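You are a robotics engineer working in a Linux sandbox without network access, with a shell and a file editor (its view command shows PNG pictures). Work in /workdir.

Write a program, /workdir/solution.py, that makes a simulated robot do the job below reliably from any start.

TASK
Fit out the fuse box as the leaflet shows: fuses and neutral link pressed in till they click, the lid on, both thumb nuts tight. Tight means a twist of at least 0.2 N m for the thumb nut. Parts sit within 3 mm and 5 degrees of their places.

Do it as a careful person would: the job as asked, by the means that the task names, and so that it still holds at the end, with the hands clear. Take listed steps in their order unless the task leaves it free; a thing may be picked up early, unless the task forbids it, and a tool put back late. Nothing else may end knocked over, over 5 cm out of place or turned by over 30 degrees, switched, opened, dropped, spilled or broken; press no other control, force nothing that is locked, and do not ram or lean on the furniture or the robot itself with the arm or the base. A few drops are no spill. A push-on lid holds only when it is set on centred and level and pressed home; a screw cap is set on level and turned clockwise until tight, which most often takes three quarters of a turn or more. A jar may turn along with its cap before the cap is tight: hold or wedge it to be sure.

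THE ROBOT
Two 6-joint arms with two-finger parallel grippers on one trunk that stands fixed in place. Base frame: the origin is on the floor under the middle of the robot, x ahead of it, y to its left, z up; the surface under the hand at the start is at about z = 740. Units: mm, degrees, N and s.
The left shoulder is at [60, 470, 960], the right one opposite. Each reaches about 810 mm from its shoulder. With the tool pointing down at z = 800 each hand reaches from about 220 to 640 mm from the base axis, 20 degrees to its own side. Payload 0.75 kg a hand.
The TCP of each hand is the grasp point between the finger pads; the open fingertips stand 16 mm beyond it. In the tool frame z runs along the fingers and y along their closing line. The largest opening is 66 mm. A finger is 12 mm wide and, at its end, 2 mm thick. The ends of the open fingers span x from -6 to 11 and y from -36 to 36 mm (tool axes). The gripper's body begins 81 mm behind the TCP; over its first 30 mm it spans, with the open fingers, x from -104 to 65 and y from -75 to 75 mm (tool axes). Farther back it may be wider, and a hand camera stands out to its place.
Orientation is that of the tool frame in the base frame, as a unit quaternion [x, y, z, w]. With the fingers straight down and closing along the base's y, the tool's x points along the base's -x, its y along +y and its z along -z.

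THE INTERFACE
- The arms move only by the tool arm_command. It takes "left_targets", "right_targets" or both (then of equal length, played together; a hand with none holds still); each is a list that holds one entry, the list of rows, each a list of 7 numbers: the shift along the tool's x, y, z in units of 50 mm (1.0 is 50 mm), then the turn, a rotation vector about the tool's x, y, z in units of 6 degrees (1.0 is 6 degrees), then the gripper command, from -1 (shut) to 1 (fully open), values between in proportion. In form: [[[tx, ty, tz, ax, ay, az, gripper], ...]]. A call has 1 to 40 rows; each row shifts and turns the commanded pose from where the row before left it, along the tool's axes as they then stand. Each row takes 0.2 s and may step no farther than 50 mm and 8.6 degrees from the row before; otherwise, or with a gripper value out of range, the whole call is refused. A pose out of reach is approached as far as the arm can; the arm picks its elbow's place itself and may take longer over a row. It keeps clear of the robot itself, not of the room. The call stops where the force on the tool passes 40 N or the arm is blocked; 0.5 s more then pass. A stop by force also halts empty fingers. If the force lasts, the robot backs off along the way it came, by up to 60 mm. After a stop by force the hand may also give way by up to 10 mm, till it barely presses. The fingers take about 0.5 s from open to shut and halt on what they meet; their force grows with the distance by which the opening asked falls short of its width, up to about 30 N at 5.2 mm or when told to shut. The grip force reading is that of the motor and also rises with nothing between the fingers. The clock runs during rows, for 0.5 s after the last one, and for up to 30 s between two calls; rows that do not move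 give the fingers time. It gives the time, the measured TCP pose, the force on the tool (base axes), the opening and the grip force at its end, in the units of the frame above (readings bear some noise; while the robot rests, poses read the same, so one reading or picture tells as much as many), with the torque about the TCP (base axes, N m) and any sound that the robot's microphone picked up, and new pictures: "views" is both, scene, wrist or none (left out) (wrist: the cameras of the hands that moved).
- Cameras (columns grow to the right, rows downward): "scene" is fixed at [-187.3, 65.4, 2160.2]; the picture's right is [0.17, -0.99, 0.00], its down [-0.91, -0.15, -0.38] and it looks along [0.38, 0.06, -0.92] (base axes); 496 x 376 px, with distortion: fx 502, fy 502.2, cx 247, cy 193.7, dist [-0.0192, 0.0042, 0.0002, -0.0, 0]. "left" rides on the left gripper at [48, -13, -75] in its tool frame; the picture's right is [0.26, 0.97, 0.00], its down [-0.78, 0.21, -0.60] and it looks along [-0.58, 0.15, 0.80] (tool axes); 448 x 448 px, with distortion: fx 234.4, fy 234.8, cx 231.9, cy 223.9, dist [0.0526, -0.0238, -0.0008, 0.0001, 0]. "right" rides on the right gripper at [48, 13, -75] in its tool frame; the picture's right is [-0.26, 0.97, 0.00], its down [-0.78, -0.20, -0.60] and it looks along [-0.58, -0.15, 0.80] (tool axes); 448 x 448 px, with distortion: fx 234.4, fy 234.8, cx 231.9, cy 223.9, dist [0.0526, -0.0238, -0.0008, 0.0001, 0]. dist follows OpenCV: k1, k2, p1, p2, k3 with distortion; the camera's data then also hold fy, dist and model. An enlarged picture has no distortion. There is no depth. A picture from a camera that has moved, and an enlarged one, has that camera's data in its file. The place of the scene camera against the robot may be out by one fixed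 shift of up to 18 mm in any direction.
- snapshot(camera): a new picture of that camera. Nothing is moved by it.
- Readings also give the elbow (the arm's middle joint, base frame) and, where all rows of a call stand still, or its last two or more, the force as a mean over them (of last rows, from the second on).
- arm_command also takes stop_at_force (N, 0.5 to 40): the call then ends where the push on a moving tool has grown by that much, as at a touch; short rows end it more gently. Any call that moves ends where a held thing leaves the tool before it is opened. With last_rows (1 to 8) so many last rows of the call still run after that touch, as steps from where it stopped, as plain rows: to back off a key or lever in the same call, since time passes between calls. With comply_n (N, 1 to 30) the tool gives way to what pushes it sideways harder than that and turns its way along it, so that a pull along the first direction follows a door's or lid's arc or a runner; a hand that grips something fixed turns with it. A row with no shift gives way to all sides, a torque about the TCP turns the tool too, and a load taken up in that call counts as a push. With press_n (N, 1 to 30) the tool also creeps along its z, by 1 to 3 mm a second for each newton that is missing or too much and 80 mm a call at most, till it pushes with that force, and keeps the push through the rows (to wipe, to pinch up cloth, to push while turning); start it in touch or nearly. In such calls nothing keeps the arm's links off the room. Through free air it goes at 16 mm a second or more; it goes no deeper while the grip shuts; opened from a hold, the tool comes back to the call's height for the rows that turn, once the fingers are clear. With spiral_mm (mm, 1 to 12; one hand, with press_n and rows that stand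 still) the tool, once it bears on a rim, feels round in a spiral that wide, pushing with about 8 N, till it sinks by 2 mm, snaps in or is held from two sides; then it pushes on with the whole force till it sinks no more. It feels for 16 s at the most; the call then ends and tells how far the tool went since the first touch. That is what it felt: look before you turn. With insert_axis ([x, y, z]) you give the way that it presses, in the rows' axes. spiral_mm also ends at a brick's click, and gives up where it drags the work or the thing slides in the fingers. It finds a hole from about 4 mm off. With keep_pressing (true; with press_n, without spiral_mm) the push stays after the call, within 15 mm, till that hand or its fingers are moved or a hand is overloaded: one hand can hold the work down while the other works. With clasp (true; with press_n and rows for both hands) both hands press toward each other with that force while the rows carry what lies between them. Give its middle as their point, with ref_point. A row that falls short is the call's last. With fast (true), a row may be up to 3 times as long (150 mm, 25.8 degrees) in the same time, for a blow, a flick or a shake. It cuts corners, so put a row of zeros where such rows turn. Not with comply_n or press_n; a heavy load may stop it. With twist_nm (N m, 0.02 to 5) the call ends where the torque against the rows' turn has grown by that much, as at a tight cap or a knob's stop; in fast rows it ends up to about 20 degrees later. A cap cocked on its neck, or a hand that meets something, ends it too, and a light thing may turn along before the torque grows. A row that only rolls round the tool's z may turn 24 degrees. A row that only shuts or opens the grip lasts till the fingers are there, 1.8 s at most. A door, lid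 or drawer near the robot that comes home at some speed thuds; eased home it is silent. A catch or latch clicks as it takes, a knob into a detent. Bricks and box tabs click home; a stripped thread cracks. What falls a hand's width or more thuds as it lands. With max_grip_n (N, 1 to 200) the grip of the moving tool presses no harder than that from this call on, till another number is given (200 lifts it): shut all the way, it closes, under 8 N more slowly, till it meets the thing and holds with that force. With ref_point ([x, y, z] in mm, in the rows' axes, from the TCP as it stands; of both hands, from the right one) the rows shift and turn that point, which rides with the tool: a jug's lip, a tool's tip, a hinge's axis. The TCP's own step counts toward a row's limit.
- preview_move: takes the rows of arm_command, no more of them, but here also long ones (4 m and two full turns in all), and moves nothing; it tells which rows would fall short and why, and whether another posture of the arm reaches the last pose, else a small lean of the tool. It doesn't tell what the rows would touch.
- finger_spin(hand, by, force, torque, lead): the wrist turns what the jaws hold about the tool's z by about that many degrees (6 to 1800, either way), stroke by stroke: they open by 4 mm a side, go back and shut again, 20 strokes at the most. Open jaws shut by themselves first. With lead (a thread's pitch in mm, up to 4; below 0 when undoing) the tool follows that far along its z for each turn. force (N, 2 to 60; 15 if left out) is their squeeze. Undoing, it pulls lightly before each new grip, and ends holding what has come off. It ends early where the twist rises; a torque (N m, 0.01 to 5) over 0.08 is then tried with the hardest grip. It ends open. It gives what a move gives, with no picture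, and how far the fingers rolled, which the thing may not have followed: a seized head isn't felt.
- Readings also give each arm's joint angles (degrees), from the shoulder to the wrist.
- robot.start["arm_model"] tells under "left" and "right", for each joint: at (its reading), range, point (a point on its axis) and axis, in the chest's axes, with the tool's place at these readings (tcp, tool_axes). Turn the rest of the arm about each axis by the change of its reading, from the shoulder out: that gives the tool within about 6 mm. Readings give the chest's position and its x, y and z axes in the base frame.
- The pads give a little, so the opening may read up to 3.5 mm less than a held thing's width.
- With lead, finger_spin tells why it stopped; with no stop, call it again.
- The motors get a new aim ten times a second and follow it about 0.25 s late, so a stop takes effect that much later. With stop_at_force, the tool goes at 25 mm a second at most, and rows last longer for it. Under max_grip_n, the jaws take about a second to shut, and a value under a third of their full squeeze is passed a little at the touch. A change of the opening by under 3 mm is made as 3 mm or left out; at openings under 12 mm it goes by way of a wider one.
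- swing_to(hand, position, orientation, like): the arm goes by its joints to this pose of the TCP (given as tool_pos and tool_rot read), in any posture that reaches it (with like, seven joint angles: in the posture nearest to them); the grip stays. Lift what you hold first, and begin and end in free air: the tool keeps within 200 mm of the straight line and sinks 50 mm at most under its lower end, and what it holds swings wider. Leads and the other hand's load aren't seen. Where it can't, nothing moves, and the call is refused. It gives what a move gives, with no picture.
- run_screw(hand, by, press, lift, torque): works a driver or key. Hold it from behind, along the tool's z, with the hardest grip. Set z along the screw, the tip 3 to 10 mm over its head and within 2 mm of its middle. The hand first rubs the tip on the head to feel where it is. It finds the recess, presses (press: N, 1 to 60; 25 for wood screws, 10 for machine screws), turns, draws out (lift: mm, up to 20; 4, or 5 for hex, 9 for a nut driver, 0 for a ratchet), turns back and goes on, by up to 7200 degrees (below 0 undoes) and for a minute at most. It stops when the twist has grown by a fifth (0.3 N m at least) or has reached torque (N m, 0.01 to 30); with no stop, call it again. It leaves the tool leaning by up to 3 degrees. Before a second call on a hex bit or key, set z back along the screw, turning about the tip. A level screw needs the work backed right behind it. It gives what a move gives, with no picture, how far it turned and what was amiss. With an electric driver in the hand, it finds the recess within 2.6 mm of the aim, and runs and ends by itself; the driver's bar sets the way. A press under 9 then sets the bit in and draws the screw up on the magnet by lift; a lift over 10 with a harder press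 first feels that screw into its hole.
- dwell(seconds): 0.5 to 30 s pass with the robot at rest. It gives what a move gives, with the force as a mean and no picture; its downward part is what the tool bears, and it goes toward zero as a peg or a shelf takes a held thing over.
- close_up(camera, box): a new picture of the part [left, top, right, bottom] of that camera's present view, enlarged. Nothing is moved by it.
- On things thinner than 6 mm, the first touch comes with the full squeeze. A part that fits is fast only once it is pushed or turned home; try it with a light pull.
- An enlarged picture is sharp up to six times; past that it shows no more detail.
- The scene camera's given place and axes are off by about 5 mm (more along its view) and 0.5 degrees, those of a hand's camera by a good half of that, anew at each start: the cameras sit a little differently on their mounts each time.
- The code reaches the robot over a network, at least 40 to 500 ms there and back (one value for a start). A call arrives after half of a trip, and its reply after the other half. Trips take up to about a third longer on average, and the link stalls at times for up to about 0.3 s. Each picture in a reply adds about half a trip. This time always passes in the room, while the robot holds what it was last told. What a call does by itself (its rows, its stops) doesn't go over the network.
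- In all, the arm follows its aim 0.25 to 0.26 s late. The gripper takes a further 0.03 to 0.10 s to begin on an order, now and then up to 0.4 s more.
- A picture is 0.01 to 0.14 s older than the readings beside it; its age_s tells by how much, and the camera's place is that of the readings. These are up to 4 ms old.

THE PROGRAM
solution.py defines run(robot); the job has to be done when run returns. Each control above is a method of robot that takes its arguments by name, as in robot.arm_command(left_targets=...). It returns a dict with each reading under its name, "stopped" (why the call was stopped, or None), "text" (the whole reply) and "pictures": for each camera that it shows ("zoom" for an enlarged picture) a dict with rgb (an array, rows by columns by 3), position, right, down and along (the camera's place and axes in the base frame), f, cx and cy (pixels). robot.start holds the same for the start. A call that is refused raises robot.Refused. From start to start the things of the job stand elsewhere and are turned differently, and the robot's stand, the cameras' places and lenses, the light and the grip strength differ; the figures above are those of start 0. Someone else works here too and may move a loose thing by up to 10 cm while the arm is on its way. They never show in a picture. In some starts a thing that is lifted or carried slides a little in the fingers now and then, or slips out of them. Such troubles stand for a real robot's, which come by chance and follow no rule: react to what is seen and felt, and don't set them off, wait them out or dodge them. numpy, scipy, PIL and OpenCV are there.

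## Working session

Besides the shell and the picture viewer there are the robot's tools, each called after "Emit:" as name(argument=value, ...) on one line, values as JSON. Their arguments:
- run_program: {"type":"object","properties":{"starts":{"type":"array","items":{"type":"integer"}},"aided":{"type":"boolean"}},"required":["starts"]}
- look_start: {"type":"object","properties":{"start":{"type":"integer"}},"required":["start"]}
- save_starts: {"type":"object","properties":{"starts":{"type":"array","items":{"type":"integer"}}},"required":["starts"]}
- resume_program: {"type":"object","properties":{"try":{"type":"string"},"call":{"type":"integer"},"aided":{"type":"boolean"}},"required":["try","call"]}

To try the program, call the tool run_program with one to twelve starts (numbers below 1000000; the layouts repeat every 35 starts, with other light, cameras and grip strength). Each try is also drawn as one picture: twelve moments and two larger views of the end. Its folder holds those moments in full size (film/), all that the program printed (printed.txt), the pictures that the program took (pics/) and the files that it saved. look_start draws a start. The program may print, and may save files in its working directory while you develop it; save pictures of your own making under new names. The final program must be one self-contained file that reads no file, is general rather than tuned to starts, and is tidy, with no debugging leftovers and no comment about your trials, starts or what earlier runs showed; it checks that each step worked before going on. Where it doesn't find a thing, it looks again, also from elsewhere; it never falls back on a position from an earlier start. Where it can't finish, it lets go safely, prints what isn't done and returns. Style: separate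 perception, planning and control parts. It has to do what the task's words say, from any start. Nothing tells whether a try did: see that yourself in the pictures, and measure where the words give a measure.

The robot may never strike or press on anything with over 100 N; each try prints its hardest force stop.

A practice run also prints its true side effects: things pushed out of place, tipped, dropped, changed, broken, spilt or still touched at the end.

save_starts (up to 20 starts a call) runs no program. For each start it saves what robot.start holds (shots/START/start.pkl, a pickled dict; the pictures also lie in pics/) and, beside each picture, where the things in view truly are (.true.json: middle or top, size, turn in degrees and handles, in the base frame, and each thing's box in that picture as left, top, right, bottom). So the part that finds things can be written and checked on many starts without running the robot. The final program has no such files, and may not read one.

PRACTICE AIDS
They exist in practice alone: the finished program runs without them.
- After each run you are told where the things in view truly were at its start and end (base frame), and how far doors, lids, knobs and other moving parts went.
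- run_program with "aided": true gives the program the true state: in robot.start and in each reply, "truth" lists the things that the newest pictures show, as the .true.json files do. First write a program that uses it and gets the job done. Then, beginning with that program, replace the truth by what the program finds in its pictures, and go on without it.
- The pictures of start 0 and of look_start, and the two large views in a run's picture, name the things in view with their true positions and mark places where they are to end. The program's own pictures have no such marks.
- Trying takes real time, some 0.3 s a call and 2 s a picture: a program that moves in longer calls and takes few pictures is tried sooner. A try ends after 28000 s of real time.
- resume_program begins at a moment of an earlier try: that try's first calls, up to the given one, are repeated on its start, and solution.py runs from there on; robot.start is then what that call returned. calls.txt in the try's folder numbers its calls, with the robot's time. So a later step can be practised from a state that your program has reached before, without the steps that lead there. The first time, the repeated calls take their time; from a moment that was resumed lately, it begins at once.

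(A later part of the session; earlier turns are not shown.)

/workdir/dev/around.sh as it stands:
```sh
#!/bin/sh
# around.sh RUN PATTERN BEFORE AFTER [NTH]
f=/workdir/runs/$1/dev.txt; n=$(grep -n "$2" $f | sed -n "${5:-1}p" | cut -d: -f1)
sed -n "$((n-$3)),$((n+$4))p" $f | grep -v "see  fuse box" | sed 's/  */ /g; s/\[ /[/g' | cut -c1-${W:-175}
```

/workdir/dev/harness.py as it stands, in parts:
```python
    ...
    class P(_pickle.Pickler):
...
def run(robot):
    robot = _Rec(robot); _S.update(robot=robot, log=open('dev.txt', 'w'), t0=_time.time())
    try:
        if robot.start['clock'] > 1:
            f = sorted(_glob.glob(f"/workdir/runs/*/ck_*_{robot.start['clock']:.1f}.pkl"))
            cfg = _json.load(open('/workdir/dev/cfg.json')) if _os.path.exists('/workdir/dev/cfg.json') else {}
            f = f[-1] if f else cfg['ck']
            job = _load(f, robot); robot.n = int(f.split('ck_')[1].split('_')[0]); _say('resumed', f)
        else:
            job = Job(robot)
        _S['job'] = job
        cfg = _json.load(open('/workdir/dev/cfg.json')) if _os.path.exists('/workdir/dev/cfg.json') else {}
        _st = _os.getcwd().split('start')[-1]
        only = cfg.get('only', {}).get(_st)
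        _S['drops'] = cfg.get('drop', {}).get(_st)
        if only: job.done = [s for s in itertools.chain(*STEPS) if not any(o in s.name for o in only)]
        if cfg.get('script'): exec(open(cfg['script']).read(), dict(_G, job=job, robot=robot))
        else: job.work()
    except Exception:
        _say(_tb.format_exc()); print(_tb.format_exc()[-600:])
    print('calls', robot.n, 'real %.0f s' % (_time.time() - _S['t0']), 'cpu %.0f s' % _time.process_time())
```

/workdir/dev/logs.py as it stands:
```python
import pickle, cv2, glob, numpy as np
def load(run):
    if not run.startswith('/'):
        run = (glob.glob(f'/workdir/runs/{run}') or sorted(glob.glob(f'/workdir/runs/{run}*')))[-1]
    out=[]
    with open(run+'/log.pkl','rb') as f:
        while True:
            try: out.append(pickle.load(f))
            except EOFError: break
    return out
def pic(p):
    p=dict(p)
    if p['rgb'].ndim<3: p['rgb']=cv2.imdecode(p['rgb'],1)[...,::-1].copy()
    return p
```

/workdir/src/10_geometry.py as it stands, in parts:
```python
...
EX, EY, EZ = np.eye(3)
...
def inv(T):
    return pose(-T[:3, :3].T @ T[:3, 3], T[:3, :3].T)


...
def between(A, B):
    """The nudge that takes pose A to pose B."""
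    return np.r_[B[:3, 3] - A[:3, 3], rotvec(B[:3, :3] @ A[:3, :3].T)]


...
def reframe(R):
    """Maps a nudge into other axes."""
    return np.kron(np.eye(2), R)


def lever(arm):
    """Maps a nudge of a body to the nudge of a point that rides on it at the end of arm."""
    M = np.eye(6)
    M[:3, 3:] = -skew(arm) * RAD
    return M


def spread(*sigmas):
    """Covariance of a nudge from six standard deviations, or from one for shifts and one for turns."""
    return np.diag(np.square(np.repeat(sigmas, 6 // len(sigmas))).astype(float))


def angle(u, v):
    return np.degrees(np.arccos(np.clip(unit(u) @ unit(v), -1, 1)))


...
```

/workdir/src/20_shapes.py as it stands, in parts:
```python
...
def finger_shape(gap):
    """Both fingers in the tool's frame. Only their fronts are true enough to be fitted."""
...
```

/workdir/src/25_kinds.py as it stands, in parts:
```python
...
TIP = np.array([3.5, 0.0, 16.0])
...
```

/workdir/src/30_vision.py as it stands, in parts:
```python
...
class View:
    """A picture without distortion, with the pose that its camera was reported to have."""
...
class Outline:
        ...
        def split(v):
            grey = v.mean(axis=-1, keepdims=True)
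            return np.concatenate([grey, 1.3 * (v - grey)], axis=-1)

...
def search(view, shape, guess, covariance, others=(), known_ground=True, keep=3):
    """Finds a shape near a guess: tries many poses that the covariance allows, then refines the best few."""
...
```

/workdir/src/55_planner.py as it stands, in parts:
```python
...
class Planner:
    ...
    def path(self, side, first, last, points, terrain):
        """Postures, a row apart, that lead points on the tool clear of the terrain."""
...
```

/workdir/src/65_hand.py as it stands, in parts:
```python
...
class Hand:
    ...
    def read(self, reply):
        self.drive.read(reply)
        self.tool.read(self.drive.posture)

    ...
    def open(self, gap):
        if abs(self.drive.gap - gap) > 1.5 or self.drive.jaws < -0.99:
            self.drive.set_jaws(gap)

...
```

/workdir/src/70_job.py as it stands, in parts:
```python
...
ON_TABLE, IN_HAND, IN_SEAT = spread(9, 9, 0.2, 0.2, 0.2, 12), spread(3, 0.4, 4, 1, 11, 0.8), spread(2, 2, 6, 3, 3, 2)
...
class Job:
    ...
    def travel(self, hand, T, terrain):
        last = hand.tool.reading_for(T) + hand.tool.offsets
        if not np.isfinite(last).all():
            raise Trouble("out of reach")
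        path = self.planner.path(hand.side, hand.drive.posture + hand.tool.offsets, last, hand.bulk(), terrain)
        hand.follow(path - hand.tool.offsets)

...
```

```bash
cd /workdir; dev/around.sh 024_start17 "^ 109 " 14 0 | grep -v "^ 10[6-9]"; echo; dev/around.sh 024_start15 "^ 637 " 12 22; python3 - <<'EOF'
import sys; sys.path.insert(0,'/workdir/dev')
from logs import *
L=load('024_start1')
for k,name,kw,r in L:
    if k in (121,) and isinstance(r,dict): i=r['text'].index('out of reach'); print(r['text'][i:i+400])
L=load('024_start17')
for k,name,kw,r in L:
    if k in range(100,132) and isinstance(r,dict) and 'truth' in r: print(k,[(t['centre'],t['yaw'],t['tilt']) for t in r['truth'] if 'wide' in t['name']])
EOF
```

```text
 100 453s see wide grommet#12 sup 0.66 n 458 d [-0.3 -0. -1.1 0.1 0.7 -0.4]
 100 453s RECEIVES False [-3. -2.6 17.2 -0.2 0.4 -0.2]
 101 458s l rows 4 at [329. 157.8 818. ] miss [2.3 -0.7 -0.4 0. 0.1 -0.1] F [3.2 -2.2 -2. ] gap 16.2 push [0. 0. 0.] 
 101 458s hover left
 102 462s l rows 4 at [324.6 164.8 826.6] miss [0.4 0.9 -1.4 0.2 -0. -0.2] F [1.9 -0.4 -1.8] gap 16.2 
 103 464s see wide grommet#12 sup 0.68 n 466 d [-0.2 -0.2 -1. 0.3 0.4 -0.3]
 104 469s l rows 3 at [324.6 166.2 811.3] miss [0.6 2.3 -2.9 0.7 0.2 0.3] F [-1.3 -0.4 -2.3] gap 16.2 
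 105 472s see wide grommet#12 sup 0.68 n 467 d [-0.1 -0.1 -0.6 0. 0.3 -0.2]

 630 2296s catch_thread left
 630 2296s hover left
 631 2308s l rows 26 at [499.9 287.9 876.5] miss [-2.2 -0.3 -0.5 0. -0.2 0.1] F [2.4 -2. 0.2] gap 24.0 
 632 2310s see lid#5 sup 0.55 n 379 d [0.6 0.4 -0.5 -0.1 -0.2 0.1]
 632 2311s see thumb nut#7 sup 0.82 n 89 d [-0.4 0.5 -1.1 -0.5 -2.2 0. ]
 633 2316s l rows 3 at [498.7 286.9 863.4] miss [-3.7 -0.6 0.9 0.2 -0.1 -0.2] F [1.3 0.1 -0.4] gap 24.0 
 634 2317s see lid#5 sup 0.38 n 295 d [-0.2 0.1 -0.8 -0.1 0. -0.2]
 634 2317s see thumb nut#7 sup 0.81 n 89 d [-0.2 0.2 -0.6 0.2 -0.5 -0.1]
 635 2321s l rows 1 at [500.5 288.5 860.6] miss [-2. 1.1 -1.1 0. 0.4 0.3] F [-1. 0.3 -1.7] gap 24.0 
 636 2323s l rows 1 at [501.6 287.4 861.3] miss [-0.9 -0. -0.4 0.1 -0.1 0. ] F [3.5 -2. -0.6] gap 24.0 
 637 2326s l rows 4 at [500.4 287.5 856. ] miss [-2.1 0.1 2.3 -0.1 -0. -0.1] F [-5.1 0.9 3.8] gap 24.0 push [-0. -0. -2.] 
 638 2329s roll 320 False at [502.1 288. 856.7] q6 119.8 T 0.05 gap 24.0 [-1.9, 0.7, -1.1] stopped in row 4 (left hand): the force on the tool passed its limit at 40 N (the re
 640 2333s l rows 4 at [503. 287.7 858.7] miss [0.9 -0.3 2. -0.2 -0.1 -0.3] F [0.2 0.5 -5.3] gap 24.0 push [0. 0. 9.] 
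 641 2336s l rows 3 at [502.3 288.1 856.1] miss [0.2 0.1 -0.6 -0.2 -0.2 -0.5] F [-2.9 1.3 -1.8] gap 24.0 push [0. 0. 0.] 
 641 2336s release left
 642 2338s tighten
 642 2338s screw_down left
 644 2341s roll -41 True at [501. 288.4 856.5] q6 159.7 T 0.02 gap 46.1 [-1.0, -0.6, -0.7] None None [([503.0, 290.0, 846.0], 124.0)]
 645 2343s l rows 1 at [501.1 288.4 851.5] miss [-0.7 0.6 -0.8 -0.1 -0.1 -0.3] F [-0.6 0.9 -1.2] gap 46.1 
 646 2346s shut 25.0 9.9
 647 2362s roll 320 True at [501.2 287.9 851.9] q6 -160.1 T -0.00 gap 24.5 [0.1, -0.4, -0.3] None None [([503.0, 290.0, 845.0], 159.0)]
 649 2368s roll -320 True at [501.5 288.3 852.1] q6 159.7 T 0.06 gap 46.6 [3.4, -1.3, -1.8] None None [([503.0, 290.0, 845.0], 159.0)]
 650 2371s shut 24.7 9.6
 651 2389s roll 320 True at [500.6 287.9 852.2] q6 -159.5 T 0.07 gap 24.5 [1.8, -1.6, 0.6] None None [([503.0, 290.0, 844.0], -156.0)]
 653 2395s roll -320 True at [501.3 288.4 852.8] q6 159.5 T 0.06 gap 46.6 [3.4, -1.9, -1.0] None None [([503.0, 290.0, 844.0], -156.0)]
 654 2399s shut 24.7 9.5
 655 2419s roll 320 True at [500.9 287.8 852.7] q6 -159.5 T -0.01 gap 24.5 [1.6, -0.2, -0.3] None None [([503.0, 290.0, 843.0], -111.0)]
 657 2424s roll -320 True at [500.9 287.9 852.9] q6 159.4 T -0.01 gap 46.6 [1.3, -0.4, -1.0] None None [([503.0, 290.0, 843.0], -111.0)]
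 658 2428s shut 24.7 9.3
 659 2446s roll 320 True at [500.9 287.8 852.7] q6 -159.3 T 0.02 gap 24.5 [2.5, -2.0, 0.0] None None [([503.0, 290.0, 842.0], -67.0)]
 661 2452s roll -320 True at [501. 288.1 852.9] q6 159.9 T 0.02 gap 46.6 [2.7, -1.4, -0.2] None None [([503.0, 290.0, 842.0], -67.0)]
 662 2455s shut 25.0 9.1
 663 2472s roll 320 True at [501. 287.8 852.6] q6 -159.3 T 0.07 gap 24.5 [5.6, -2.0, -0.4] None None [([503.0, 290.0, 842.0], -21.0)]
out of reach, approached as far as the arm can: row 7 (row 7: the arm would meet the robot's body; short by 9.0 mm and 0.0 degrees)
right joints allow a turn about the tool's z of: [0.0, -200.0]
chest position: [-0.0, -0.0, 959.9]
chest axes: [[1.0, 0.0, 0.0], [0.0, 1.0, 0.0], [0.0, 0.0, 1.0]]
100 [([333.0, 146.0, 783.0], 89.0, 19)]
101 [([335.0, 145.0, 804.0], 89.0, 19)]
102 [([331.0, 150.0, 815.0], 89.0, 29)]
103 [([331.0, 150.0, 815.0], 89.0, 29)]
104 [([331.0, 152.0, 799.0], 90.0, 28)]
105 [([331.0, 152.0, 799.0], 90.0, 28)]
106 [([329.0, 149.0, 800.0], 89.0, 29)]
107 [([330.0, 150.0, 800.0], 89.0, 28)]
108 [([330.0, 149.0, 802.0], 89.0, 29)]
109 [([332.0, 146.0, 783.0], 89.0, 21)]
110 [([332.0, 146.0, 783.0], 89.0, 21)]
111 [([333.0, 146.0, 782.0], 89.0, 23)]
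112 [([334.0, 145.0, 782.0], 89.0, 24)]
113 [([335.0, 145.0, 782.0], 88.0, 26)]
114 [([335.0, 145.0, 782.0], 88.0, 27)]
115 [([336.0, 143.0, 783.0], 88.0, 27)]
116 [([336.0, 143.0, 783.0], 88.0, 27)]
117 [([330.0, 146.0, 783.0], 89.0, 26)]
118 [([329.0, 149.0, 779.0], 88.0, 28)]
119 [([330.0, 148.0, 780.0], 88.0, 28)]
120 [([330.0, 148.0, 780.0], 88.0, 28)]
121 [([330.0, 147.0, 780.0], 89.0, 28)]
122 [([330.0, 148.0, 778.0], 90.0, 31)]
123 [([330.0, 148.0, 779.0], 89.0, 31)]
124 [([330.0, 148.0, 779.0], 89.0, 31)]
125 [([330.0, 148.0, 779.0], 90.0, 31)]
126 [([330.0, 148.0, 778.0], 90.0, 31)]
127 [([330.0, 148.0, 779.0], 90.0, 32)]
128 [([331.0, 148.0, 779.0], 90.0, 32)]
129 [([331.0, 147.0, 784.0], 91.0, 16)]
130 [([330.0, 147.0, 784.0], 91.0, 16)]
131 [([331.0, 144.0, 804.0], 91.0, 16)]
```

```bash
cd /workdir; W=200 dev/around.sh 024_start18 "TROUBLE the fingers didn't close on the thumb" 44 36 | grep -v "see lid\|see leaf\|see rack"
```

```text
 631 2309s l rows 13 at [498.6 243. 866. ] miss [1. 0.9 -0.3 0. 0. -0.1] F [1. 0. -0.5] gap 25.0 
 631 2309s put_down left
 632 2317s l rows 15 at [302.1 1. 793.5] miss [0.7 0.3 -2.7 0.2 -0. 0. ] F [1.9 -1.9 -1.7] gap 25.0 
 633 2319s see thumb nut#8 sup 0.74 n 93 d [0.2 0. 0.2 1.1 -1.1 0. ]
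 634 2323s l rows 5 at [300.2 2.8 770.5] miss [-1.5 1.6 -1.4 0.2 0.2 0.5] F [3.3 -6. -2. ] gap 25.0 
 635 2326s l rows 4 at [300.2 1.4 764.1] miss [-1.4 0.1 1.7 -0.1 0.2 -0.2] F [-3.7 7.7 0.1] gap 24.8 push [0. 0. 0.] 
 635 2326s release left
 636 2329s withdraw left
 637 2331s l rows 4 at [300.3 0.9 789. ] miss [-0. -0.6 -0.4 -0.2 -0. -0. ] F [2.8 -4.4 -3.1] gap 40.9 
 638 2332s TAKE left thumb nut#8 [298.5 0.1 750.1] width 27.0 lean 0 q [63.4 49.7 70.6 -0.9 60.9 93.4]
 638 2332s park right
 639 2341s l rows 29 at [299.7 -0. 842.2] miss [1.1 -0.2 1.3 -0.3 -0.3 0.2] F [0.9 -0.1 0.3] gap 40.9 
 640 2343s see thumb nut#8 sup 0.82 n 121 d [-0.2 -0.6 -1.5 0.2 -0. 0.2]
 641 2345s l rows 5 at [298.6 0.4 786. ] miss [0.4 1.1 0.8 0.3 0.2 0. ] F [-3.1 6.3 -1. ] gap 40.9 
 642 2347s see thumb nut#8 sup 0.77 n 121 d [-0.1 0.5 -2. -0.2 -0.1 -0.1]
 643 2350s l rows 6 at [298.1 0.4 760.6] miss [0.3 1.2 -0.2 0.3 0.1 0. ] F [0.5 0.3 -0.8] gap 40.9 
 644 2352s shut 24.7 25.3
 644 2352s withdraw left
 645 2355s l rows 3 at [297.9 0.1 777.6] miss [-0.4 0.5 -3.2 -0. 0. -0. ] F [4.8 -10.4 -1.6] gap 24.7 
 645 2355s FIT left near thumb nut lean 0 q [48.2 12. 117.8 -1.7 51.2 48.9] offsets [-0.3 -0.3 -0.1 1. -0.8 -0.5]
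 645 2355s catch_thread left
 645 2355s hover left
 646 2364s l rows 17 at [296.5 211.1 877.5] miss [-0.4 0.3 -0.4 -0. -0.2 0.3] F [2.3 -0.7 -2.6] gap 24.7 
 647 2366s see thumb nut#8 sup 0.80 n 97 d [-0.3 0.8 -1.9 -0.4 -1.3 -0. ]
 648 2371s l rows 3 at [297.8 209.2 866.2] miss [0.4 -0.8 1.8 -0.4 -0.3 0. ] F [0.7 -1. -1.5] gap 24.7 
 649 2374s see thumb nut#8 sup 0.80 n 97 d [-0.2 0.5 -1. 0. -0.4 0. ]
 650 2377s l rows 1 at [296.4 210.8 863.8] miss [-1.1 1. 0.2 0.5 0.1 0.1] F [-3. 3.4 -1.4] gap 24.7 
 651 2379s l rows 1 at [298.4 210.5 863.8] miss [0.8 0.6 0.1 -0.1 0.1 0.1] F [1. 0.3 -1.1] gap 24.7 
 652 2383s l rows 5 at [297.4 209.7 858.1] miss [-0.1 -0.1 2.4 -0. 0. -0.2] F [-2.4 3.6 6.9] gap 24.3 push [-0. -0. -2.] 
 653 2392s roll 319 True at [296.4 206.8 858.3] q6 -159.6 T 0.01 gap 24.3 [-1.6, -0.5, 3.7] None None [([453.0, 390.0, 840.0], -48.0), ([294.0, 207.0, 849.0], 174.0)]
 654 2395s l rows 4 at [297.7 205.8 859.9] miss [1.3 -1. 1.6 -0.1 -0.2 -0.1] F [-0.1 2. -4.5] gap 24.3 push [0. 0. 9.] 
 655 2399s l rows 3 at [298.4 206.6 858.5] miss [1.9 -0.2 0.2 -0.2 -0.1 0. ] F [-0.4 0.7 -1.4] gap 24.3 push [0. 0. 0.] 
 655 2399s release left
 656 2401s tighten
 656 2401s screw_down left
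 658 2404s l rows 2 at [297.4 208.7 852.1] miss [0.1 -1. -0.7 -0.2 0.1 -0.2] F [1. 0. -1.4] gap 46.3 
 659 2409s roll -319 True at [297.6 209.1 852.4] q6 160.0 T 0.00 gap 46.3 [-0.6, 1.7, -0.9] None None [([453.0, 390.0, 840.0], -48.0)]
 660 2415s shut 5.4 12.8
 660 2415s TROUBLE the fingers didn't close on the thumb nut
 660 2415s recover
 661 2416s withdraw left
 662 2418s l rows 5 at [297. 208.5 888.1] miss [-0.3 -0.7 0.7 -0. -0.1 -0.2] F [0.5 -1.4 -1.1] gap 14.4 
 662 2418s unload
 662 2418s survey
 662 2418s park left
 663 2425s l rows 22 at [221. 757.8 1100.9] miss [1. -2.1 0.8 -0. -0.2 -0.1] F [-0.5 -1.3 -1.2] gap 14.4 
 663 2425s park right
 670 2431s sweep
 670 2431s tighten
 672 2440s l rows 22 at [296.4 210. 882.3] miss [-0.9 0.3 -0.5 0.3 -0.1 -0.2] F [0. 0.1 -1.9] gap 46.4 
 673 2443s see thumb nut#8 sup 0.02 n 121 d [0.2 -0.4 -0.2 0. 0. 0. ]
 673 2443s see+ thumb nut#8 sup 0.11 n 118 d [3.4 -2.6 -10. 1.2 2. 0. ]
 673 2443s TROUBLE the thumb nut has come off
 673 2443s recover
 673 2443s withdraw left
 674 2447s l rows 3 at [296.6 209.4 902.8] miss [0.2 -0.9 0.8 0.2 0.1 0.1] F [2.6 -2.5 -1.6] gap 46.4 
 674 2447s unload
 674 2447s survey
 674 2447s park left
 675 2453s l rows 22 at [219.1 758.5 1099.9] miss [-0.9 -1.3 -0.5 0.1 -0.2 -0.3] F [-2.3 -1.9 -2. ] gap 46.4 
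 675 2453s park right
 682 2462s SPOT thumb nut#8 [200.5 117.7 750.1] up [0. 0. -1.] yaw -0
 682 2462s sweep
 683 2470s TAKE left thumb nut#8 [200.5 117.7 750.1] width 27.0 lean -45 q [58. 52.9 77.2 18.2 92.6 -158.6]
 683 2470s park right
 686 2490s l rows 56 at [239.7 95.5 823.1] miss [-2.1 1.7 -2.7 -0. 0.2 -0.3] F [-4.3 5.3 -0.7] gap 41.4 
 687 2492s see thumb nut#8 sup 0.58 n 130 d [-3.5 1.9 1.6 0. 0.1 -0.2]
 687 2492s see+ thumb nut#8 sup 0.58 n 130 d [-5. 2.7 0.3 0. 0. -2.2]
 688 2497s l rows 5 at [205.5 114.6 782.9] miss [-0.4 0.1 -0.3 0.2 -0.1 -0.1] F [-4.1 5.1 0.3] gap 41.4 
```

```bash
cd /workdir; cat > dev/catches.py <<'EOF'
import re,sys,glob,numpy as np
for f in sorted(sum((glob.glob(f'/workdir/runs/{r}*/dev.txt') for r in sys.argv[1:]),[])):
    L=open(f).read().split('\n')
    for i,l in enumerate(L):
        if 'push [0. 0. 9.]' in l:
            def at(s): return np.array(re.search(r'at \[([^\]]*)\]',s).group(1).split(),float)
            def ms(s): return np.array(re.search(r'miss \[([^\]]*)\]',s).group(1).split(),float)
            def F(s): return np.array(re.search(r'F \[([^\]]*)\]',s).group(1).split(),float)
            r=L[i-1]; b=L[i-2]
            nuts=re.findall(r'\(\[([^\]]*)\]',r); nuts=[np.array(n.split(','),float) for n in nuts]
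            n=min(nuts,key=lambda n:np.linalg.norm(n[:2]-at(r)[:2])) if nuts else None
            print(f.split('/')[-2][4:],'down miss',ms(b)[:3],'Fz %.0f'%F(b)[2],'| roll',r.split('roll')[1].split('at')[0].strip(),(at(r)-at(b)).round(1),'| pull %.1f Fz %.0f'%((at(l)-at(r))[2],F(l)[2]),'nut',n)
EOF
python3 dev/catches.py 020 022 024
```

```text
start4 down miss [0.  0.  0.7] Fz 2 | roll 320 True [-0.1  0.  -0.2] | pull 0.1 Fz -9 nut [503. 290. 845.]
start4 down miss [ 0.1 -0.4  1.9] Fz 4 | roll 320 True [ 0.6  0.6 -1.1] | pull 0.1 Fz -12 nut [343. 110. 845.]
start6 down miss [ 1.4 -0.3  0.9] Fz 3 | roll 319 True [-0.1  0.5 -0.1] | pull 0.2 Fz -12 nut [503. 340. 845.]
start6 down miss [-0.5  0.7  1.5] Fz 1 | roll 320 True [ 0.1 -0.3  0. ] | pull 0.1 Fz -9 nut [343. 160. 845.]
start11 down miss [0.6 1.1 1.4] Fz 2 | roll 320 True [-0.6 -0.4 -0.5] | pull 0.2 Fz -12 nut [503. 190. 845.]
start11 down miss [0.2 0.5 1.6] Fz 0 | roll 321 True [ 2.2 -1.6  0.1] | pull 5.7 Fz -2 nut [347.   7. 847.]
start11 down miss [-0.6 -0.3  1.1] Fz 2 | roll 321 True [-1.9 -1.  -2.1] | pull 0.0 Fz -12 nut [343.  10. 845.]
start13 down miss [-0.   0.1  1.1] Fz -2 | roll 319 True [-0.3  0.   0.1] | pull 0.1 Fz -13 nut [553. 290. 845.]
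start13 down miss [0.  0.1 1.7] Fz 0 | roll 320 True [-0.2 -0.1 -0.3] | pull 0.1 Fz -10 nut [393. 110. 845.]
start3 down miss [ 0.5 -0.3  1.1] Fz 4 | roll 320 True [-0.2 -0.1  0.3] | pull 0.2 Fz -12 nut [503. 340. 845.]
start3 down miss [-0.7  0.9  0.8] Fz -1 | roll 320 True [ 0.3 -0.9  0. ] | pull 0.0 Fz -11 nut [343. 160. 845.]
start5 down miss [-0.3  0.2  2.3] Fz 2 | roll 320 True [-0.3 -0.5 -0.2] | pull 0.1 Fz -16 nut [553. 190. 845.]
start5 down miss [-0.1  0.   2.4] Fz -4 | roll 320 True [ 1.5 -0.3 -0.1] | pull 0.0 Fz -8 nut [393.  10. 845.]
start7 down miss [-0.2  0.4  1.6] Fz 5 | roll 320 True [ 0.2 -0.6 -0.5] | pull 0.2 Fz -10 nut [503. 290. 845.]
start7 down miss [ 0.1 -0.3  1.8] Fz 5 | roll 320 True [ 0.6  1.6 -1.1] | pull 0.0 Fz -7 nut [343. 110. 845.]
start8 down miss [-0.2 -0.1  0.9] Fz 4 | roll 320 True [ 1.   0.5 -0.8] | pull 0.0 Fz -10 nut [503. 240. 845.]
start8 down miss [-0.3  1.2  2.5] Fz 2 | roll 320 True [-0.4 -0.7 -0.4] | pull 0.1 Fz -12 nut [343.  60. 845.]
start9 down miss [-0.3 -0.   1.4] Fz 4 | roll 320 True [ 0.   0.4 -0.2] | pull 0.1 Fz -14 nut [503. 340. 845.]
start9 down miss [-0.1  0.6  2.1] Fz 2 | roll 320 True [-0.2 -0.6 -0.2] | pull 0.1 Fz -14 nut [343. 160. 845.]
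start0 down miss [-0.4  0.1  2.1] Fz 1 | roll 320 True [ 0.3 -0.2 -0.7] | pull 0.2 Fz -11 nut [503. 340. 845.]
start0 down miss [-0.1 -0.1  2.3] Fz 7 | roll 319 True [-0.1 -0.3 -0.4] | pull 0.1 Fz -11 nut [343. 160. 845.]
start1 down miss [-0.3 -0.1  2.1] Fz 2 | roll 320 True [ 0.4 -0.2  0. ] | pull 0.0 Fz -13 nut [503. 190. 845.]
start1 down miss [0.4 0.7 1.8] Fz -4 | roll 321 True [-1.4  0.4 -1.2] | pull 0.3 Fz -17 nut [343.  10. 845.]
start10 down miss [-0.5 -0.1  1.8] Fz 1 | roll 320 True [ 0.7  0.5 -0.5] | pull 0.2 Fz -16 nut [503. 290. 845.]
start10 down miss [-0.5  1.4  2.8] Fz 8 | roll 320 True [ 1.5 -1.2 -2.4] | pull 0.1 Fz -10 nut [343. 110. 845.]
start14 down miss [-0.6  0.4  1.3] Fz -2 | roll 320 True [-0.1 -0.1 -0.6] | pull 0.1 Fz -10 nut [503. 340. 845.]
start14 down miss [-0.6  0.5  1.5] Fz 4 | roll 320 True [-0.5 -0.8  0.1] | pull 0.2 Fz -11 nut [343. 160. 845.]
start15 down miss [-2.1  0.1  2.3] Fz 4 | roll 320 False [1.7 0.5 0.7] | pull 2.0 Fz -5 nut [503. 290. 847.]
start15 down miss [-0.4  0.9  2.2] Fz 8 | roll 320 True [-1.6 -1.1 -0.7] | pull 0.1 Fz -10 nut [343. 110. 845.]
start16 down miss [0.3 0.3 1.7] Fz 4 | roll 320 True [ 0.4  0.9 -0.9] | pull 0.2 Fz -13 nut [503. 190. 845.]
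start16 down miss [ 0.5 -0.4  2.3] Fz 1 | roll 321 True [-1.4 -0.2 -0.8] | pull 0.3 Fz -14 nut [343.  10. 845.]
start18 down miss [-0.8  0.1  2. ] Fz 0 | roll 320 True [-0.3  0.6 -0.7] | pull 0.1 Fz -9 nut [453. 390. 845.]
start18 down miss [-0.1 -0.1  2.4] Fz 7 | roll 319 True [-1.  -2.9  0.2] | pull 1.6 Fz -4 nut [294. 207. 849.]
start18 down miss [0.4 2.2 2.5] Fz 4 | roll 320 True [-0.2 -3.1 -0.1] | pull 0.7 Fz -4 nut [294. 209. 846.]
start19 down miss [-0.5  0.   1.9] Fz -2 | roll 320 True [ 0.2  0.  -0.7] | pull 0.3 Fz -15 nut [553. 340. 845.]
start19 down miss [-0.1 -0.4  2.8] Fz 1 | roll 320 True [0.  0.6 0. ] | pull 0.2 Fz -13 nut [393. 160. 845.]
start2 down miss [-0.1 -0.   2.2] Fz 6 | roll 320 True [ 1.4  0.  -1.2] | pull -0.2 Fz -11 nut [503. 290. 845.]
start2 down miss [-0.2  0.2  1.3] Fz -2 | roll 320 True [-0.4 -0.5 -0.2] | pull 0.1 Fz -11 nut [343. 110. 845.]
start41 down miss [-0.4  0.2  2.7] Fz 5 | roll 320 True [ 0.3  0.1 -0.5] | pull 0.2 Fz -12 nut [503. 340. 845.]
start41 down miss [ 0.1 -0.2  0.9] Fz 6 | roll 320 True [-0.1 -0.2 -0.1] | pull 0.1 Fz -12 nut [343. 160. 845.]
```

```bash
cd /workdir; python3 - <<'EOF'
import sys; sys.path.insert(0,'/workdir/dev')
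from logs import *
L=load('024_start17'); last=None
for k,name,kw,r in L:
    if k in range(66,101) and isinstance(r,dict) and 'truth' in r:
        t=[(t['centre'],t['yaw'],t['tilt']) for t in r['truth'] if 'wide' in t['name']]
        if t!=last: print(k,t,end='; '); last=t
EOF
echo; awk '$1>=72 && $1<=100' runs/024_start17/dev.txt | grep -v "see  fuse box" | sed 's/  */ /g; s/\[ /[/g' | grep -v "narrow\|fuse\|link\|rows" | cut -c1-150; cat dev/show.py | head -30
```

```text
66 [([435.0, -66.0, 753.0], 99.0, 0)]; 93 [([436.0, -66.0, 753.0], 99.0, 0)]; 94 [([435.0, -64.0, 779.0], 99.0, 0)]; 95 [([330.0, 151.0, 815.0], 90.0, 11)]; 97 [([330.0, 150.0, 800.0], 89.0, 10)]; 99 [([333.0, 146.0, 783.0], 89.0, 19)]; 
 75 367s RECEIVES True [0.2 0.1 12.1 0.1 -0.1 -0. ]
 75 367s press left
 80 385s HOLDS 0.65 True [-0.1 0.2 -0.9 0.4 -0.3 0.3]
 80 385s PRESSED far right grommet [-0.1 0.2 -0.9 0.4 -0.3 0.3] clicks 0
 80 385s release left
 81 388s withdraw left
 82 390s inspect left
 83 392s HOLDS 1.0 True [-0.2 0.2 -0.9 0.5 -0.2 0.1]
 83 392s HOLDS 1.0 True [-0.2 0.2 -0.9 0.5 -0.2 0.1]
 84 395s TAKE left wide grommet#12 [429.9 -65.3 752.8] width 17.9 lean 30 q [50.6 56.7 59.7 23.2 37.6 134.8]
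 84 395s park right
 87 403s see wide grommet#12 sup 0.69 n 603 d [0.4 0. 0.2 -0.4 -0.2 -0. ]
 87 403s see partition#15 sup 0.44 n 272 d [0. 0.1 -0.3 -1.4 0.1 -0.7]
 87 404s see partition#16 sup 0.63 n 263 d [0.5 -0.5 -0.1 0.1 0.1 -0.2]
 89 409s see wide grommet#12 sup 0.78 n 543 d [0.3 0.1 -0.4 0. -0.1 0.1]
 89 409s see partition#15 sup 0.56 n 20 d [0. -0.1 -0. 0.1 -0. 0. ]
 89 410s see partition#16 sup 0.49 n 169 d [0.4 1.2 -0.4 -0.4 0.1 -0.2]
 93 419s shut 16.2 27.7
 93 419s withdraw left
 94 424s FIT left near grommet lean 30 q [38.5 24.6 124. 63.7 23.4 71.5] offsets [-0.2 -0.1 -0.2 0.2 2.3 -0.5]
 94 424s enter left
 94 424s hover left
 96 433s see wide grommet#12 sup 0.85 n 470 d [-0.8 -0. -0.4 0.6 1.1 0.2]
 98 440s see wide grommet#12 sup 0.84 n 471 d [-0.3 0.1 -0.1 0.4 0.2 0.2]
 100 453s see wide grommet#12 sup 0.66 n 458 d [-0.3 -0. -1.1 0.1 0.7 -0.4]
 100 453s RECEIVES False [-3. -2.6 17.2 -0.2 0.4 -0.2]
"""show.py RUN CALL[,CALL..] [scale] [x0 y0 x1 y1] : hand-camera pictures with the fitted models; prints truth"""
from core import *
run=sys.argv[1]; calls=[int(c) for c in sys.argv[2].split(',')]; sc=float(sys.argv[3]) if len(sys.argv)>3 else 1.5
crop=[int(v) for v in sys.argv[4:8]] if len(sys.argv)>7 else None
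L=load(run); kinds={k.name:k for k in globals().values() if isinstance(k,Kind)}
ims=[]
for c in calls:
    rep=[r for n,name,kw,r in L if n==c and r.get('pictures')][0]
    v=View(pic(list(rep['pictures'].values())[0]))
    notes=[kw for n,name,kw,r in L if n==c and name=='note:match']
    items={}
    for kw in notes:
        nm=kw['name'].split('#')[0]
        if nm!='fingers': items[kw['name']]=(kinds[nm].shape,kw['fit'])
    oth=[]
    if notes:
        kw=notes[-1]; oth=[(finger_shape(g),inv(kw['camera'])@T) for T,g in kw['tools'].values()]
    for raw in ((True,False) if os.environ.get('RAW') else (False,)):
        im=overlay(v,[] if raw else list(items.values()),sc,float(os.environ.get('GAIN',1.2)),str(c),oth)
        if crop: im=im[int(crop[1]*sc):int(crop[3]*sc),int(crop[0]*sc):int(crop[2]*sc)]
        ims.append(im)
grid(ims,int(os.environ.get('COLS',2)))
```

```bash
cd /workdir; cat > dev/fits.py <<'EOF'
import re,sys,glob,collections
S=collections.defaultdict(list)
for f in sorted(sum((glob.glob(f'/workdir/runs/{r}*/dev.txt') for r in sys.argv[1:]),[])):
    cur=None
    for l in open(f):
        m=re.search(r'FIT (\w+) (.*) lean (-?\d+)',l)
        if m: cur=dict(run=f.split('/')[-2][9:],n=l.split()[0],side=m[1][0],lean=m[3],ev=''); S[re.sub(r' ?L?\d|far |near(?= thumb)|left |right ','',m[2]).strip()].append(cur)
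        elif 'TAKE' in l: cur=None
        elif cur is not None:
            if 'RECEIVES False' in l: cur['ev']+='r'
            if 'HOLDS 0.65 False' in l: cur['ev']+='h'
            if 'HOLDS 1.0 False' in l: cur['ev']+='I'
            if 'TROUBLE' in l: cur['ev']+='T'
            if 'PRESSED' in l and ('fuse' in l or 'link' in l) and 'clicks 0' in l: cur['ev']+='N'
for k,v in S.items():
    print(k,len(v),' '.join(f"{c['run']}@{c['n']}{c['side']}{c['lean']}:{c['ev']}" for c in v if c['ev']))
EOF
python3 dev/fits.py 024
cat > dev/t31.py <<'EOF'
"""replay in-hand looks with a wide search"""
from core import *
kinds={k.name:k for k in globals().values() if isinstance(k,Kind)}
for run in sys.argv[1:]:
    L=load(run); pics={n:r for n,name,kw,r in L if name=='snapshot' and kw['camera']!='scene'}; tot=0
    for n,name,kw,r in L:
        if name!='note:match' or n not in pics or kw['name']=='fingers': continue
        kind=kinds[kw['name'].split('#')[0]]
        if not kind.grips or not 0.6<=kw['support']<0.78: continue
        side=list(pics[n]['pictures'])[0]; T,g=kw['tools'][side]; P=kw['camera']@kw['fit']
        if not any(abs(g-gr.width+1.2)<1.6 and np.linalg.norm(between(P@gr.pose,T)[:3])<10 for gr in kind.grips): continue
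        v=View(pic(pics[n]['pictures'][side])); into=inv(kw['camera']); tot+=1
        others=[(kinds[nm].shape,into@Q) for nm,Q in kw['things'] if not (nm==kind.name and np.linalg.norm((Q-P)[:3,3])<12)]+[(finger_shape(g),into@T)]
        local=inv(T)@P; pivot=lever(local[:3,3]-TIP+6*EZ); R=reframe((into@T)[:3,:3])
        fit=search(v,kind.shape,kw['fit'],R@pivot@IN_HAND@pivot.T@R.T+spread(1.2,1),others)
        if fit.merit>kw['support']+0.04:
            Q=kw['camera']@fit.pose; tr=min((t for t in pics[n]['truth'] if kind.name.split()[-1] in t['name']),key=lambda t:np.linalg.norm(np.array(t['centre'])-P[:3,3]))
            print(run[4:],n,kind.name,'%.2f -> %.2f (%.2f)'%(kw['support'],fit.support,fit.merit),between(P,Q).round(1),'tilt %.0f -> %.0f truth'%(angle(P[:3,2],EZ),angle(Q[:3,2],EZ)),tr['tilt'],flush=True)
    print(run,'tested',tot,flush=True)
EOF
cd dev; export OMP_NUM_THREADS=1; (python3 t31.py 024_start17 024_start0 024_start1 024_start2 024_start10 024_start12 > ../tmp/o1.txt 2>&1 &) ; python3 t31.py 024_start14 024_start15 024_start16 024_start18 024_start19 024_start41 > ../tmp/o2.txt 2>&1; sleep 10; cat ../tmp/o1.txt ../tmp/o2.txt
```

```text
grommet 24 14@68l-10:r 41@82l0:r
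near grommet 13 17@94l30:rhhhhT
fuse 36 0@207l0:r 0@280l0:r 10@119l0:r 12@228l0:rrr
neutral link 12 
partition 31 10@305l20:r
green cover 10 1@496l10:hh 10@446l10:rr 15@479l10:rr
yellow cover 10 
lid 10 10@555l0:h
thumb nut 21 18@645l0:TT
start17 100 wide grommet 0.66 -> 0.80 (0.78) [ -0.   -5.2   3.8 -17.8  -0.2  -0.3] tilt 0 -> 18 truth 19
start17 103 wide grommet 0.68 -> 0.81 (0.78) [  0.   -4.5   4.5 -17.6  -0.2  -0.1] tilt 10 -> 28 truth 29
start17 105 wide grommet 0.68 -> 0.81 (0.78) [  0.1  -4.5   4.5 -17.4  -0.7  -0.2] tilt 10 -> 27 truth 28
start17 116 wide grommet 0.64 -> 0.74 (0.71) [ -0.1  -5.4   5.2 -19.4   0.5  -1. ] tilt 2 -> 21 truth 27
start17 128 wide grommet 0.61 -> 0.79 (0.76) [  0.1  -0.9   0.4 -12.5  -0.9   1. ] tilt 19 -> 31 truth 32
start17 133 wide grommet 0.63 -> 0.80 (0.77) [ -0.2  -0.9   0.  -12.1   6.6   1.1] tilt 1 -> 15 truth 16
024_start17 tested 29
024_start0 tested 48
024_start1 tested 47
024_start2 tested 31
start10 292 partition 0.64 -> 0.70 (0.69) [ 1.4  1.8 -2.6  1.1 -0.8  0.3] tilt 21 -> 19 truth 21
start10 397 partition 0.64 -> 0.71 (0.71) [ 2.1  2.9 -0.5  2.5 -1.7  0.3] tilt 20 -> 17 truth 20
024_start10 tested 44
start12 242 fuse 0.61 -> 0.72 (0.71) [ 4.3  0.5 -2.1  0.6 -5.4 -0.1] tilt 3 -> 8 truth 4
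start12 247 fuse 0.67 -> 0.73 (0.72) [ 4.   0.2 -2.2  0.2 -5.2 -0.1] tilt 0 -> 5 truth 1
start12 249 fuse 0.63 -> 0.73 (0.73) [ 3.9  0.3 -2.1  0.2 -4.9 -0.2] tilt 1 -> 6 truth 1
start12 252 fuse 0.62 -> 0.69 (0.68) [ 3.7  0.4 -2.1  0.2 -4.6 -0.5] tilt 0 -> 5 truth 0
start12 254 fuse 0.66 -> 0.72 (0.72) [ 3.9  0.1 -2.2  0.1 -4.9 -0.2] tilt 0 -> 5 truth 0
start12 256 fuse 0.65 -> 0.72 (0.71) [ 3.9  1.  -2.2  1.2 -4.9 -0.3] tilt 0 -> 5 truth 0
024_start12 tested 39
024_start14 tested 41
024_start15 tested 43
024_start16 tested 29
024_start18 tested 39
start19 326 partition 0.64 -> 0.69 (0.69) [ 1.5  2.1 -0.8  0.6 -0.3  0.2] tilt 21 -> 20 truth 20
024_start19 tested 40
024_start41 tested 32
```

```bash
cd /workdir; awk '$1>=226 && $1<=275' runs/024_start12/dev.txt | sed 's/  */ /g; s/\[ /[/g' | grep -v "narrow\|wide\|link\|partition\|nut\|cover" | cut -c1-140 | grep -v "rows 1 " | head -70; python3 - <<'EOF'
import sys; sys.path.insert(0,'/workdir/dev')
from logs import *
import numpy as np
L=load('024_start12'); last=None
for k,name,kw,r in L:
    if k in range(228,275) and name=='snapshot':
        t=[(t['centre'],t['yaw'],t['tilt']) for t in r['truth'] if 'fuse' in t['name'] and t['centre'][2]>781]
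        print(k,t,end='; ')
EOF
```

```text
 226 928s l rows 4 at [249.4 -18.8 778.1] miss [-0.5 0.6 -0.8 0. 0.1 -0.3] F [-1.8 2.5 -1.3] gap 42.4 
 227 930s shut 27.4 32.8
 227 930s withdraw left
 228 933s l rows 3 at [249.6 -18.9 798.4] miss [0.2 -0.2 -0.1 -0.2 -0.1 0.1] F [2.1 -7.4 -1.8] gap 27.4 
 228 933s FIT left fuse L2 lean 0 q [42.4 41.2 79.2 3.1 58.9 42.1] offsets [0.5 -0.1 0.2 -2.8 0.4 1.1]
 228 933s enter left
 228 933s hover left
 229 944s l rows 30 at [428.3 127.3 837.4] miss [2.1 -0.6 -3.1 0.1 0.2 0.3] F [6.2 -5.1 -1.2] gap 27.4 
 230 946s see fuse box#2 sup 0.63 n 563 d [-0.1 0.1 0.1 -0. -0. 0. ]
 230 946s see fuse#10 sup 0.60 n 450 d [0.2 0.2 0.8 -0. 0.5 0.1]
 230 947s see+ fuse#10 sup 0.60 n 449 d [0.2 0.2 0.8 0. 0.5 0.2]
 231 952s l rows 3 at [426.1 126.6 824.6] miss [0.7 -1.3 -1.6 -0.1 0.1 0. ] F [2.5 -3.7 -2.8] gap 27.4 
 232 953s see fuse box#2 sup 0.61 n 495 d [-0.4 -0.2 0. -0.1 0. -0.1]
 232 954s see fuse#10 sup 0.62 n 448 d [-0. 0.1 0.1 0.2 -0. 0.1]
 234 959s l rows 4 at [428. 124.9 818.5] miss [2.7 -2.9 7.4 -0.6 -0.7 0.3] F [3.7 -4.1 4.1] gap 27.4 push [0. 0. 0.] 
 235 961s see fuse box#2 sup 0.61 n 467 d [0. -0. 0. -0.1 0.1 0. ]
 235 961s see fuse#10 sup 0.60 n 447 d [0.7 0.2 0.1 0.3 -1.7 0.2]
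 235 961s RECEIVES False [3.7 -3.3 25.9 -0.5 -2.1 0.4]
 236 965s l rows 3 at [428.1 124.8 832. ] miss [0.1 -0.1 -0.1 0. -0. 0.1] F [6.3 -5.6 -2.1] gap 27.4 push [0. 0. 0.] 
 236 965s hover left
 237 968s l rows 4 at [425.3 128.2 841. ] miss [-0.3 0.4 1. 0.2 -0. 0.2] F [0.4 -1. -1.4] gap 27.4 
 238 969s see fuse box#2 sup 0.65 n 532 d [-0.2 0.3 0.1 -0. -0. -0. ]
 238 970s see fuse#10 sup 0.62 n 436 d [0.2 0.1 0.1 0.2 -0.4 -0. ]
 239 973s l rows 4 at [425.2 128.3 825.5] miss [-0.5 0.4 -0.5 0.2 0.2 -0.1] F [-3.8 3.2 -3.1] gap 27.4 
 240 975s see fuse box#2 sup 0.64 n 480 d [0.1 0. -0.1 -0. -0. 0. ]
 240 976s see fuse#10 sup 0.68 n 446 d [0. 0. 0.1 -0. -0.1 0.1]
 241 984s l rows 16 at [429.8 124.8 818.1] miss [4.1 -3. 7.2 -0.9 -1. 0.4] F [3.2 -3.5 4.5] gap 27.4 push [0. 0. 0.] 
 242 986s see fuse box#2 sup 0.61 n 482 d [0.1 -0. -0.1 -0. 0. 0. ]
 242 986s see fuse#10 sup 0.61 n 446 d [0.9 0.1 0.3 0.1 -2.1 0.2]
 242 986s RECEIVES False [5.4 -3.7 25.7 -0.9 -2.7 0.4]
 243 990s l rows 3 at [430.6 123.8 831.4] miss [0.9 -1. -0.5 -0.1 -0. -0. ] F [2.2 -2.2 -3.7] gap 27.4 push [0. 0. 0.] 
 243 990s hover left
 244 993s l rows 4 at [426.2 128.3 839. ] miss [0.1 0.5 -0.8 0. -0.1 -0.2] F [-2.4 0.8 -3.6] gap 27.4 
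 245 995s see fuse box#2 sup 0.65 n 528 d [0.4 -0.2 0.1 -0.1 -0.1 0.1]
 245 995s see fuse#10 sup 0.65 n 432 d [0.2 0.1 0.1 0.3 -0.5 0. ]
 246 999s l rows 3 at [425.6 128.4 826.3] miss [-0.6 0.6 0.6 -0.1 -0. 0.2] F [-4.6 4.1 -3. ] gap 27.4 
 247 1001s see fuse box#2 sup 0.65 n 524 d [-0.6 0.3 0.1 0. 0.1 -0. ]
 247 1001s see fuse#10 sup 0.67 n 448 d [0.1 0.2 0. 0.2 -0.1 0.1]
 248 1009s l rows 16 at [428.2 126.2 819.4] miss [2. -1.7 8.8 -0.6 -0.6 0.1] F [-7. 5.6 1.4] gap 27.4 push [0. 0. 0.] 
 249 1011s see fuse box#2 sup 0.61 n 492 d [0. 0. 0.3 0.1 -0. 0. ]
 249 1011s see fuse#10 sup 0.63 n 469 d [0.1 0. 0. 0. -0.3 0.1]
 249 1011s RECEIVES False [2.4 -2.1 27.2 -0.6 -0.9 0.1]
 250 1016s l rows 3 at [429. 126.1 831.5] miss [0.8 -0. -0.1 0. -0. -0. ] F [3.3 -2.8 -2.5] gap 27.4 push [0. 0. 0.] 
 250 1016s hover left
 251 1020s l rows 4 at [427.4 126.9 838.3] miss [1.1 -0.9 -1.3 0.1 -0.1 0. ] F [-1.7 3.2 -2.7] gap 27.4 
 252 1021s see fuse box#2 sup 0.64 n 539 d [0.1 -0. -0.4 -0.1 -0.1 0. ]
 252 1022s see fuse#10 sup 0.62 n 468 d [-0. 0.2 0. 0.3 -0.1 -0. ]
 253 1025s l rows 3 at [426.1 128.7 826.2] miss [-0.2 0.8 0.6 -0.2 0. 0.2] F [-2.5 1.4 -2.5] gap 27.4 
 254 1026s see fuse box#2 sup 0.64 n 511 d [-0.2 -0.1 -0.1 -0. -0. -0. ]
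 254 1027s see fuse#10 sup 0.66 n 469 d [-0. 0. 0.1 -0. -0. -0. ]
 255 1033s l rows 16 at [425.8 128.9 811.9] miss [-0.5 1. 1.3 0.1 0. -0.2] F [-3.4 4.2 -1.1] gap 27.4 push [0. 0. 0.] 
 256 1034s see fuse box#2 sup 0.64 n 460 d [-0.1 0.1 -0.1 -0. 0. -0.1]
 256 1035s see fuse#10 sup 0.65 n 469 d [-0. -0. 0.1 -0. 0. -0. ]
 256 1035s RECEIVES True [-0.5 1. 19.9 0.1 0. -0.1]
 256 1035s press left
 257 1040s l rows 6 at [425.3 128. 796.1] miss [-0.9 0.2 1. -0.1 -0. 0. ] F [4.3 -3.6 -2.3] gap 27.4 push [0. 0. 0.] 
 258 1043s l rows 3 at [426.8 127.4 793.6] miss [0.5 -0.5 2.5 -0.4 -0.3 0. ] F [4.3 -3.4 6.2] gap 27.4 push [-0. -0. -4.] 
 259 1047s l rows 6 at [426.3 127.6 792.2] miss [-0.5 0.3 -1.4 0. -0.1 0. ] F [3.7 -3.1 19.6] gap 27.4 push [-0. -0. -26.] ['heard: snap']
 260 1050s l rows 3 at [426.1 127.6 792.5] miss [-0.2 -0. 0.3 0. 0. 0.1] F [-1.1 1. -3.2] gap 27.4 push [0. 0. 0.] 
 261 1052s see fuse box#2 sup 0.61 n 452 d [-0.2 -0.3 0.2 -0.2 0. 0.1]
 261 1053s see fuse#10 sup 0.66 n 425 d [-0.2 0.2 0. 0.5 0.6 -0.2]
 261 1053s PRESSED fuse L2 [-0.1 -0.2 0.3 -0.1 0.1 -0. ] clicks 1
 261 1053s release left
 262 1056s withdraw left
 263 1058s l rows 4 at [427.3 127.3 824. ] miss [1.1 -0.3 1.4 -0. -0.2 0.1] F [3.4 -2.9 -1.7] gap 35.4 
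 264 1062s TAKE left fuse#11 [261. 66.2 754.5] width 39.6 lean -10 q [59.7 33.2 101.1 14.1 38.3 -53.1]
 264 1062s park right
 266 1068s l rows 19 at [264.6 74. 852.7] miss [-1.6 1.1 1.7 -0.2 0.1 0. ] F [-0.4 1. -1. ] gap 53.4 
 267 1070s see fuse box#2 sup 0.69 n 502 d [-0.2 -0.2 0.1 0.1 -0. -0.2]
 267 1070s see fuse#11 sup 0.75 n 498 d [-0.2 -0.2 -0.8 -0.6 0. 0.6]
230 [([426.0, 123.0, 824.0], 91.0, 0)]; 232 [([424.0, 123.0, 812.0], 90.0, 1)]; 235 [([426.0, 121.0, 806.0], 91.0, 3)]; 238 [([423.0, 124.0, 828.0], 90.0, 1)]; 240 [([422.0, 125.0, 813.0], 90.0, 0)]; 242 [([427.0, 121.0, 806.0], 91.0, 4)]; 245 [([422.0, 125.0, 826.0], 90.0, 1)]; 247 [([423.0, 124.0, 814.0], 90.0, 1)]; 249 [([425.0, 122.0, 807.0], 90.0, 1)]; 252 [([424.0, 123.0, 827.0], 90.0, 0)]; 254 [([423.0, 125.0, 814.0], 90.0, 0)]; 256 [([423.0, 125.0, 800.0], 90.0, 0)]; 261 []; 267 []; 269 []; 274 []; 
```

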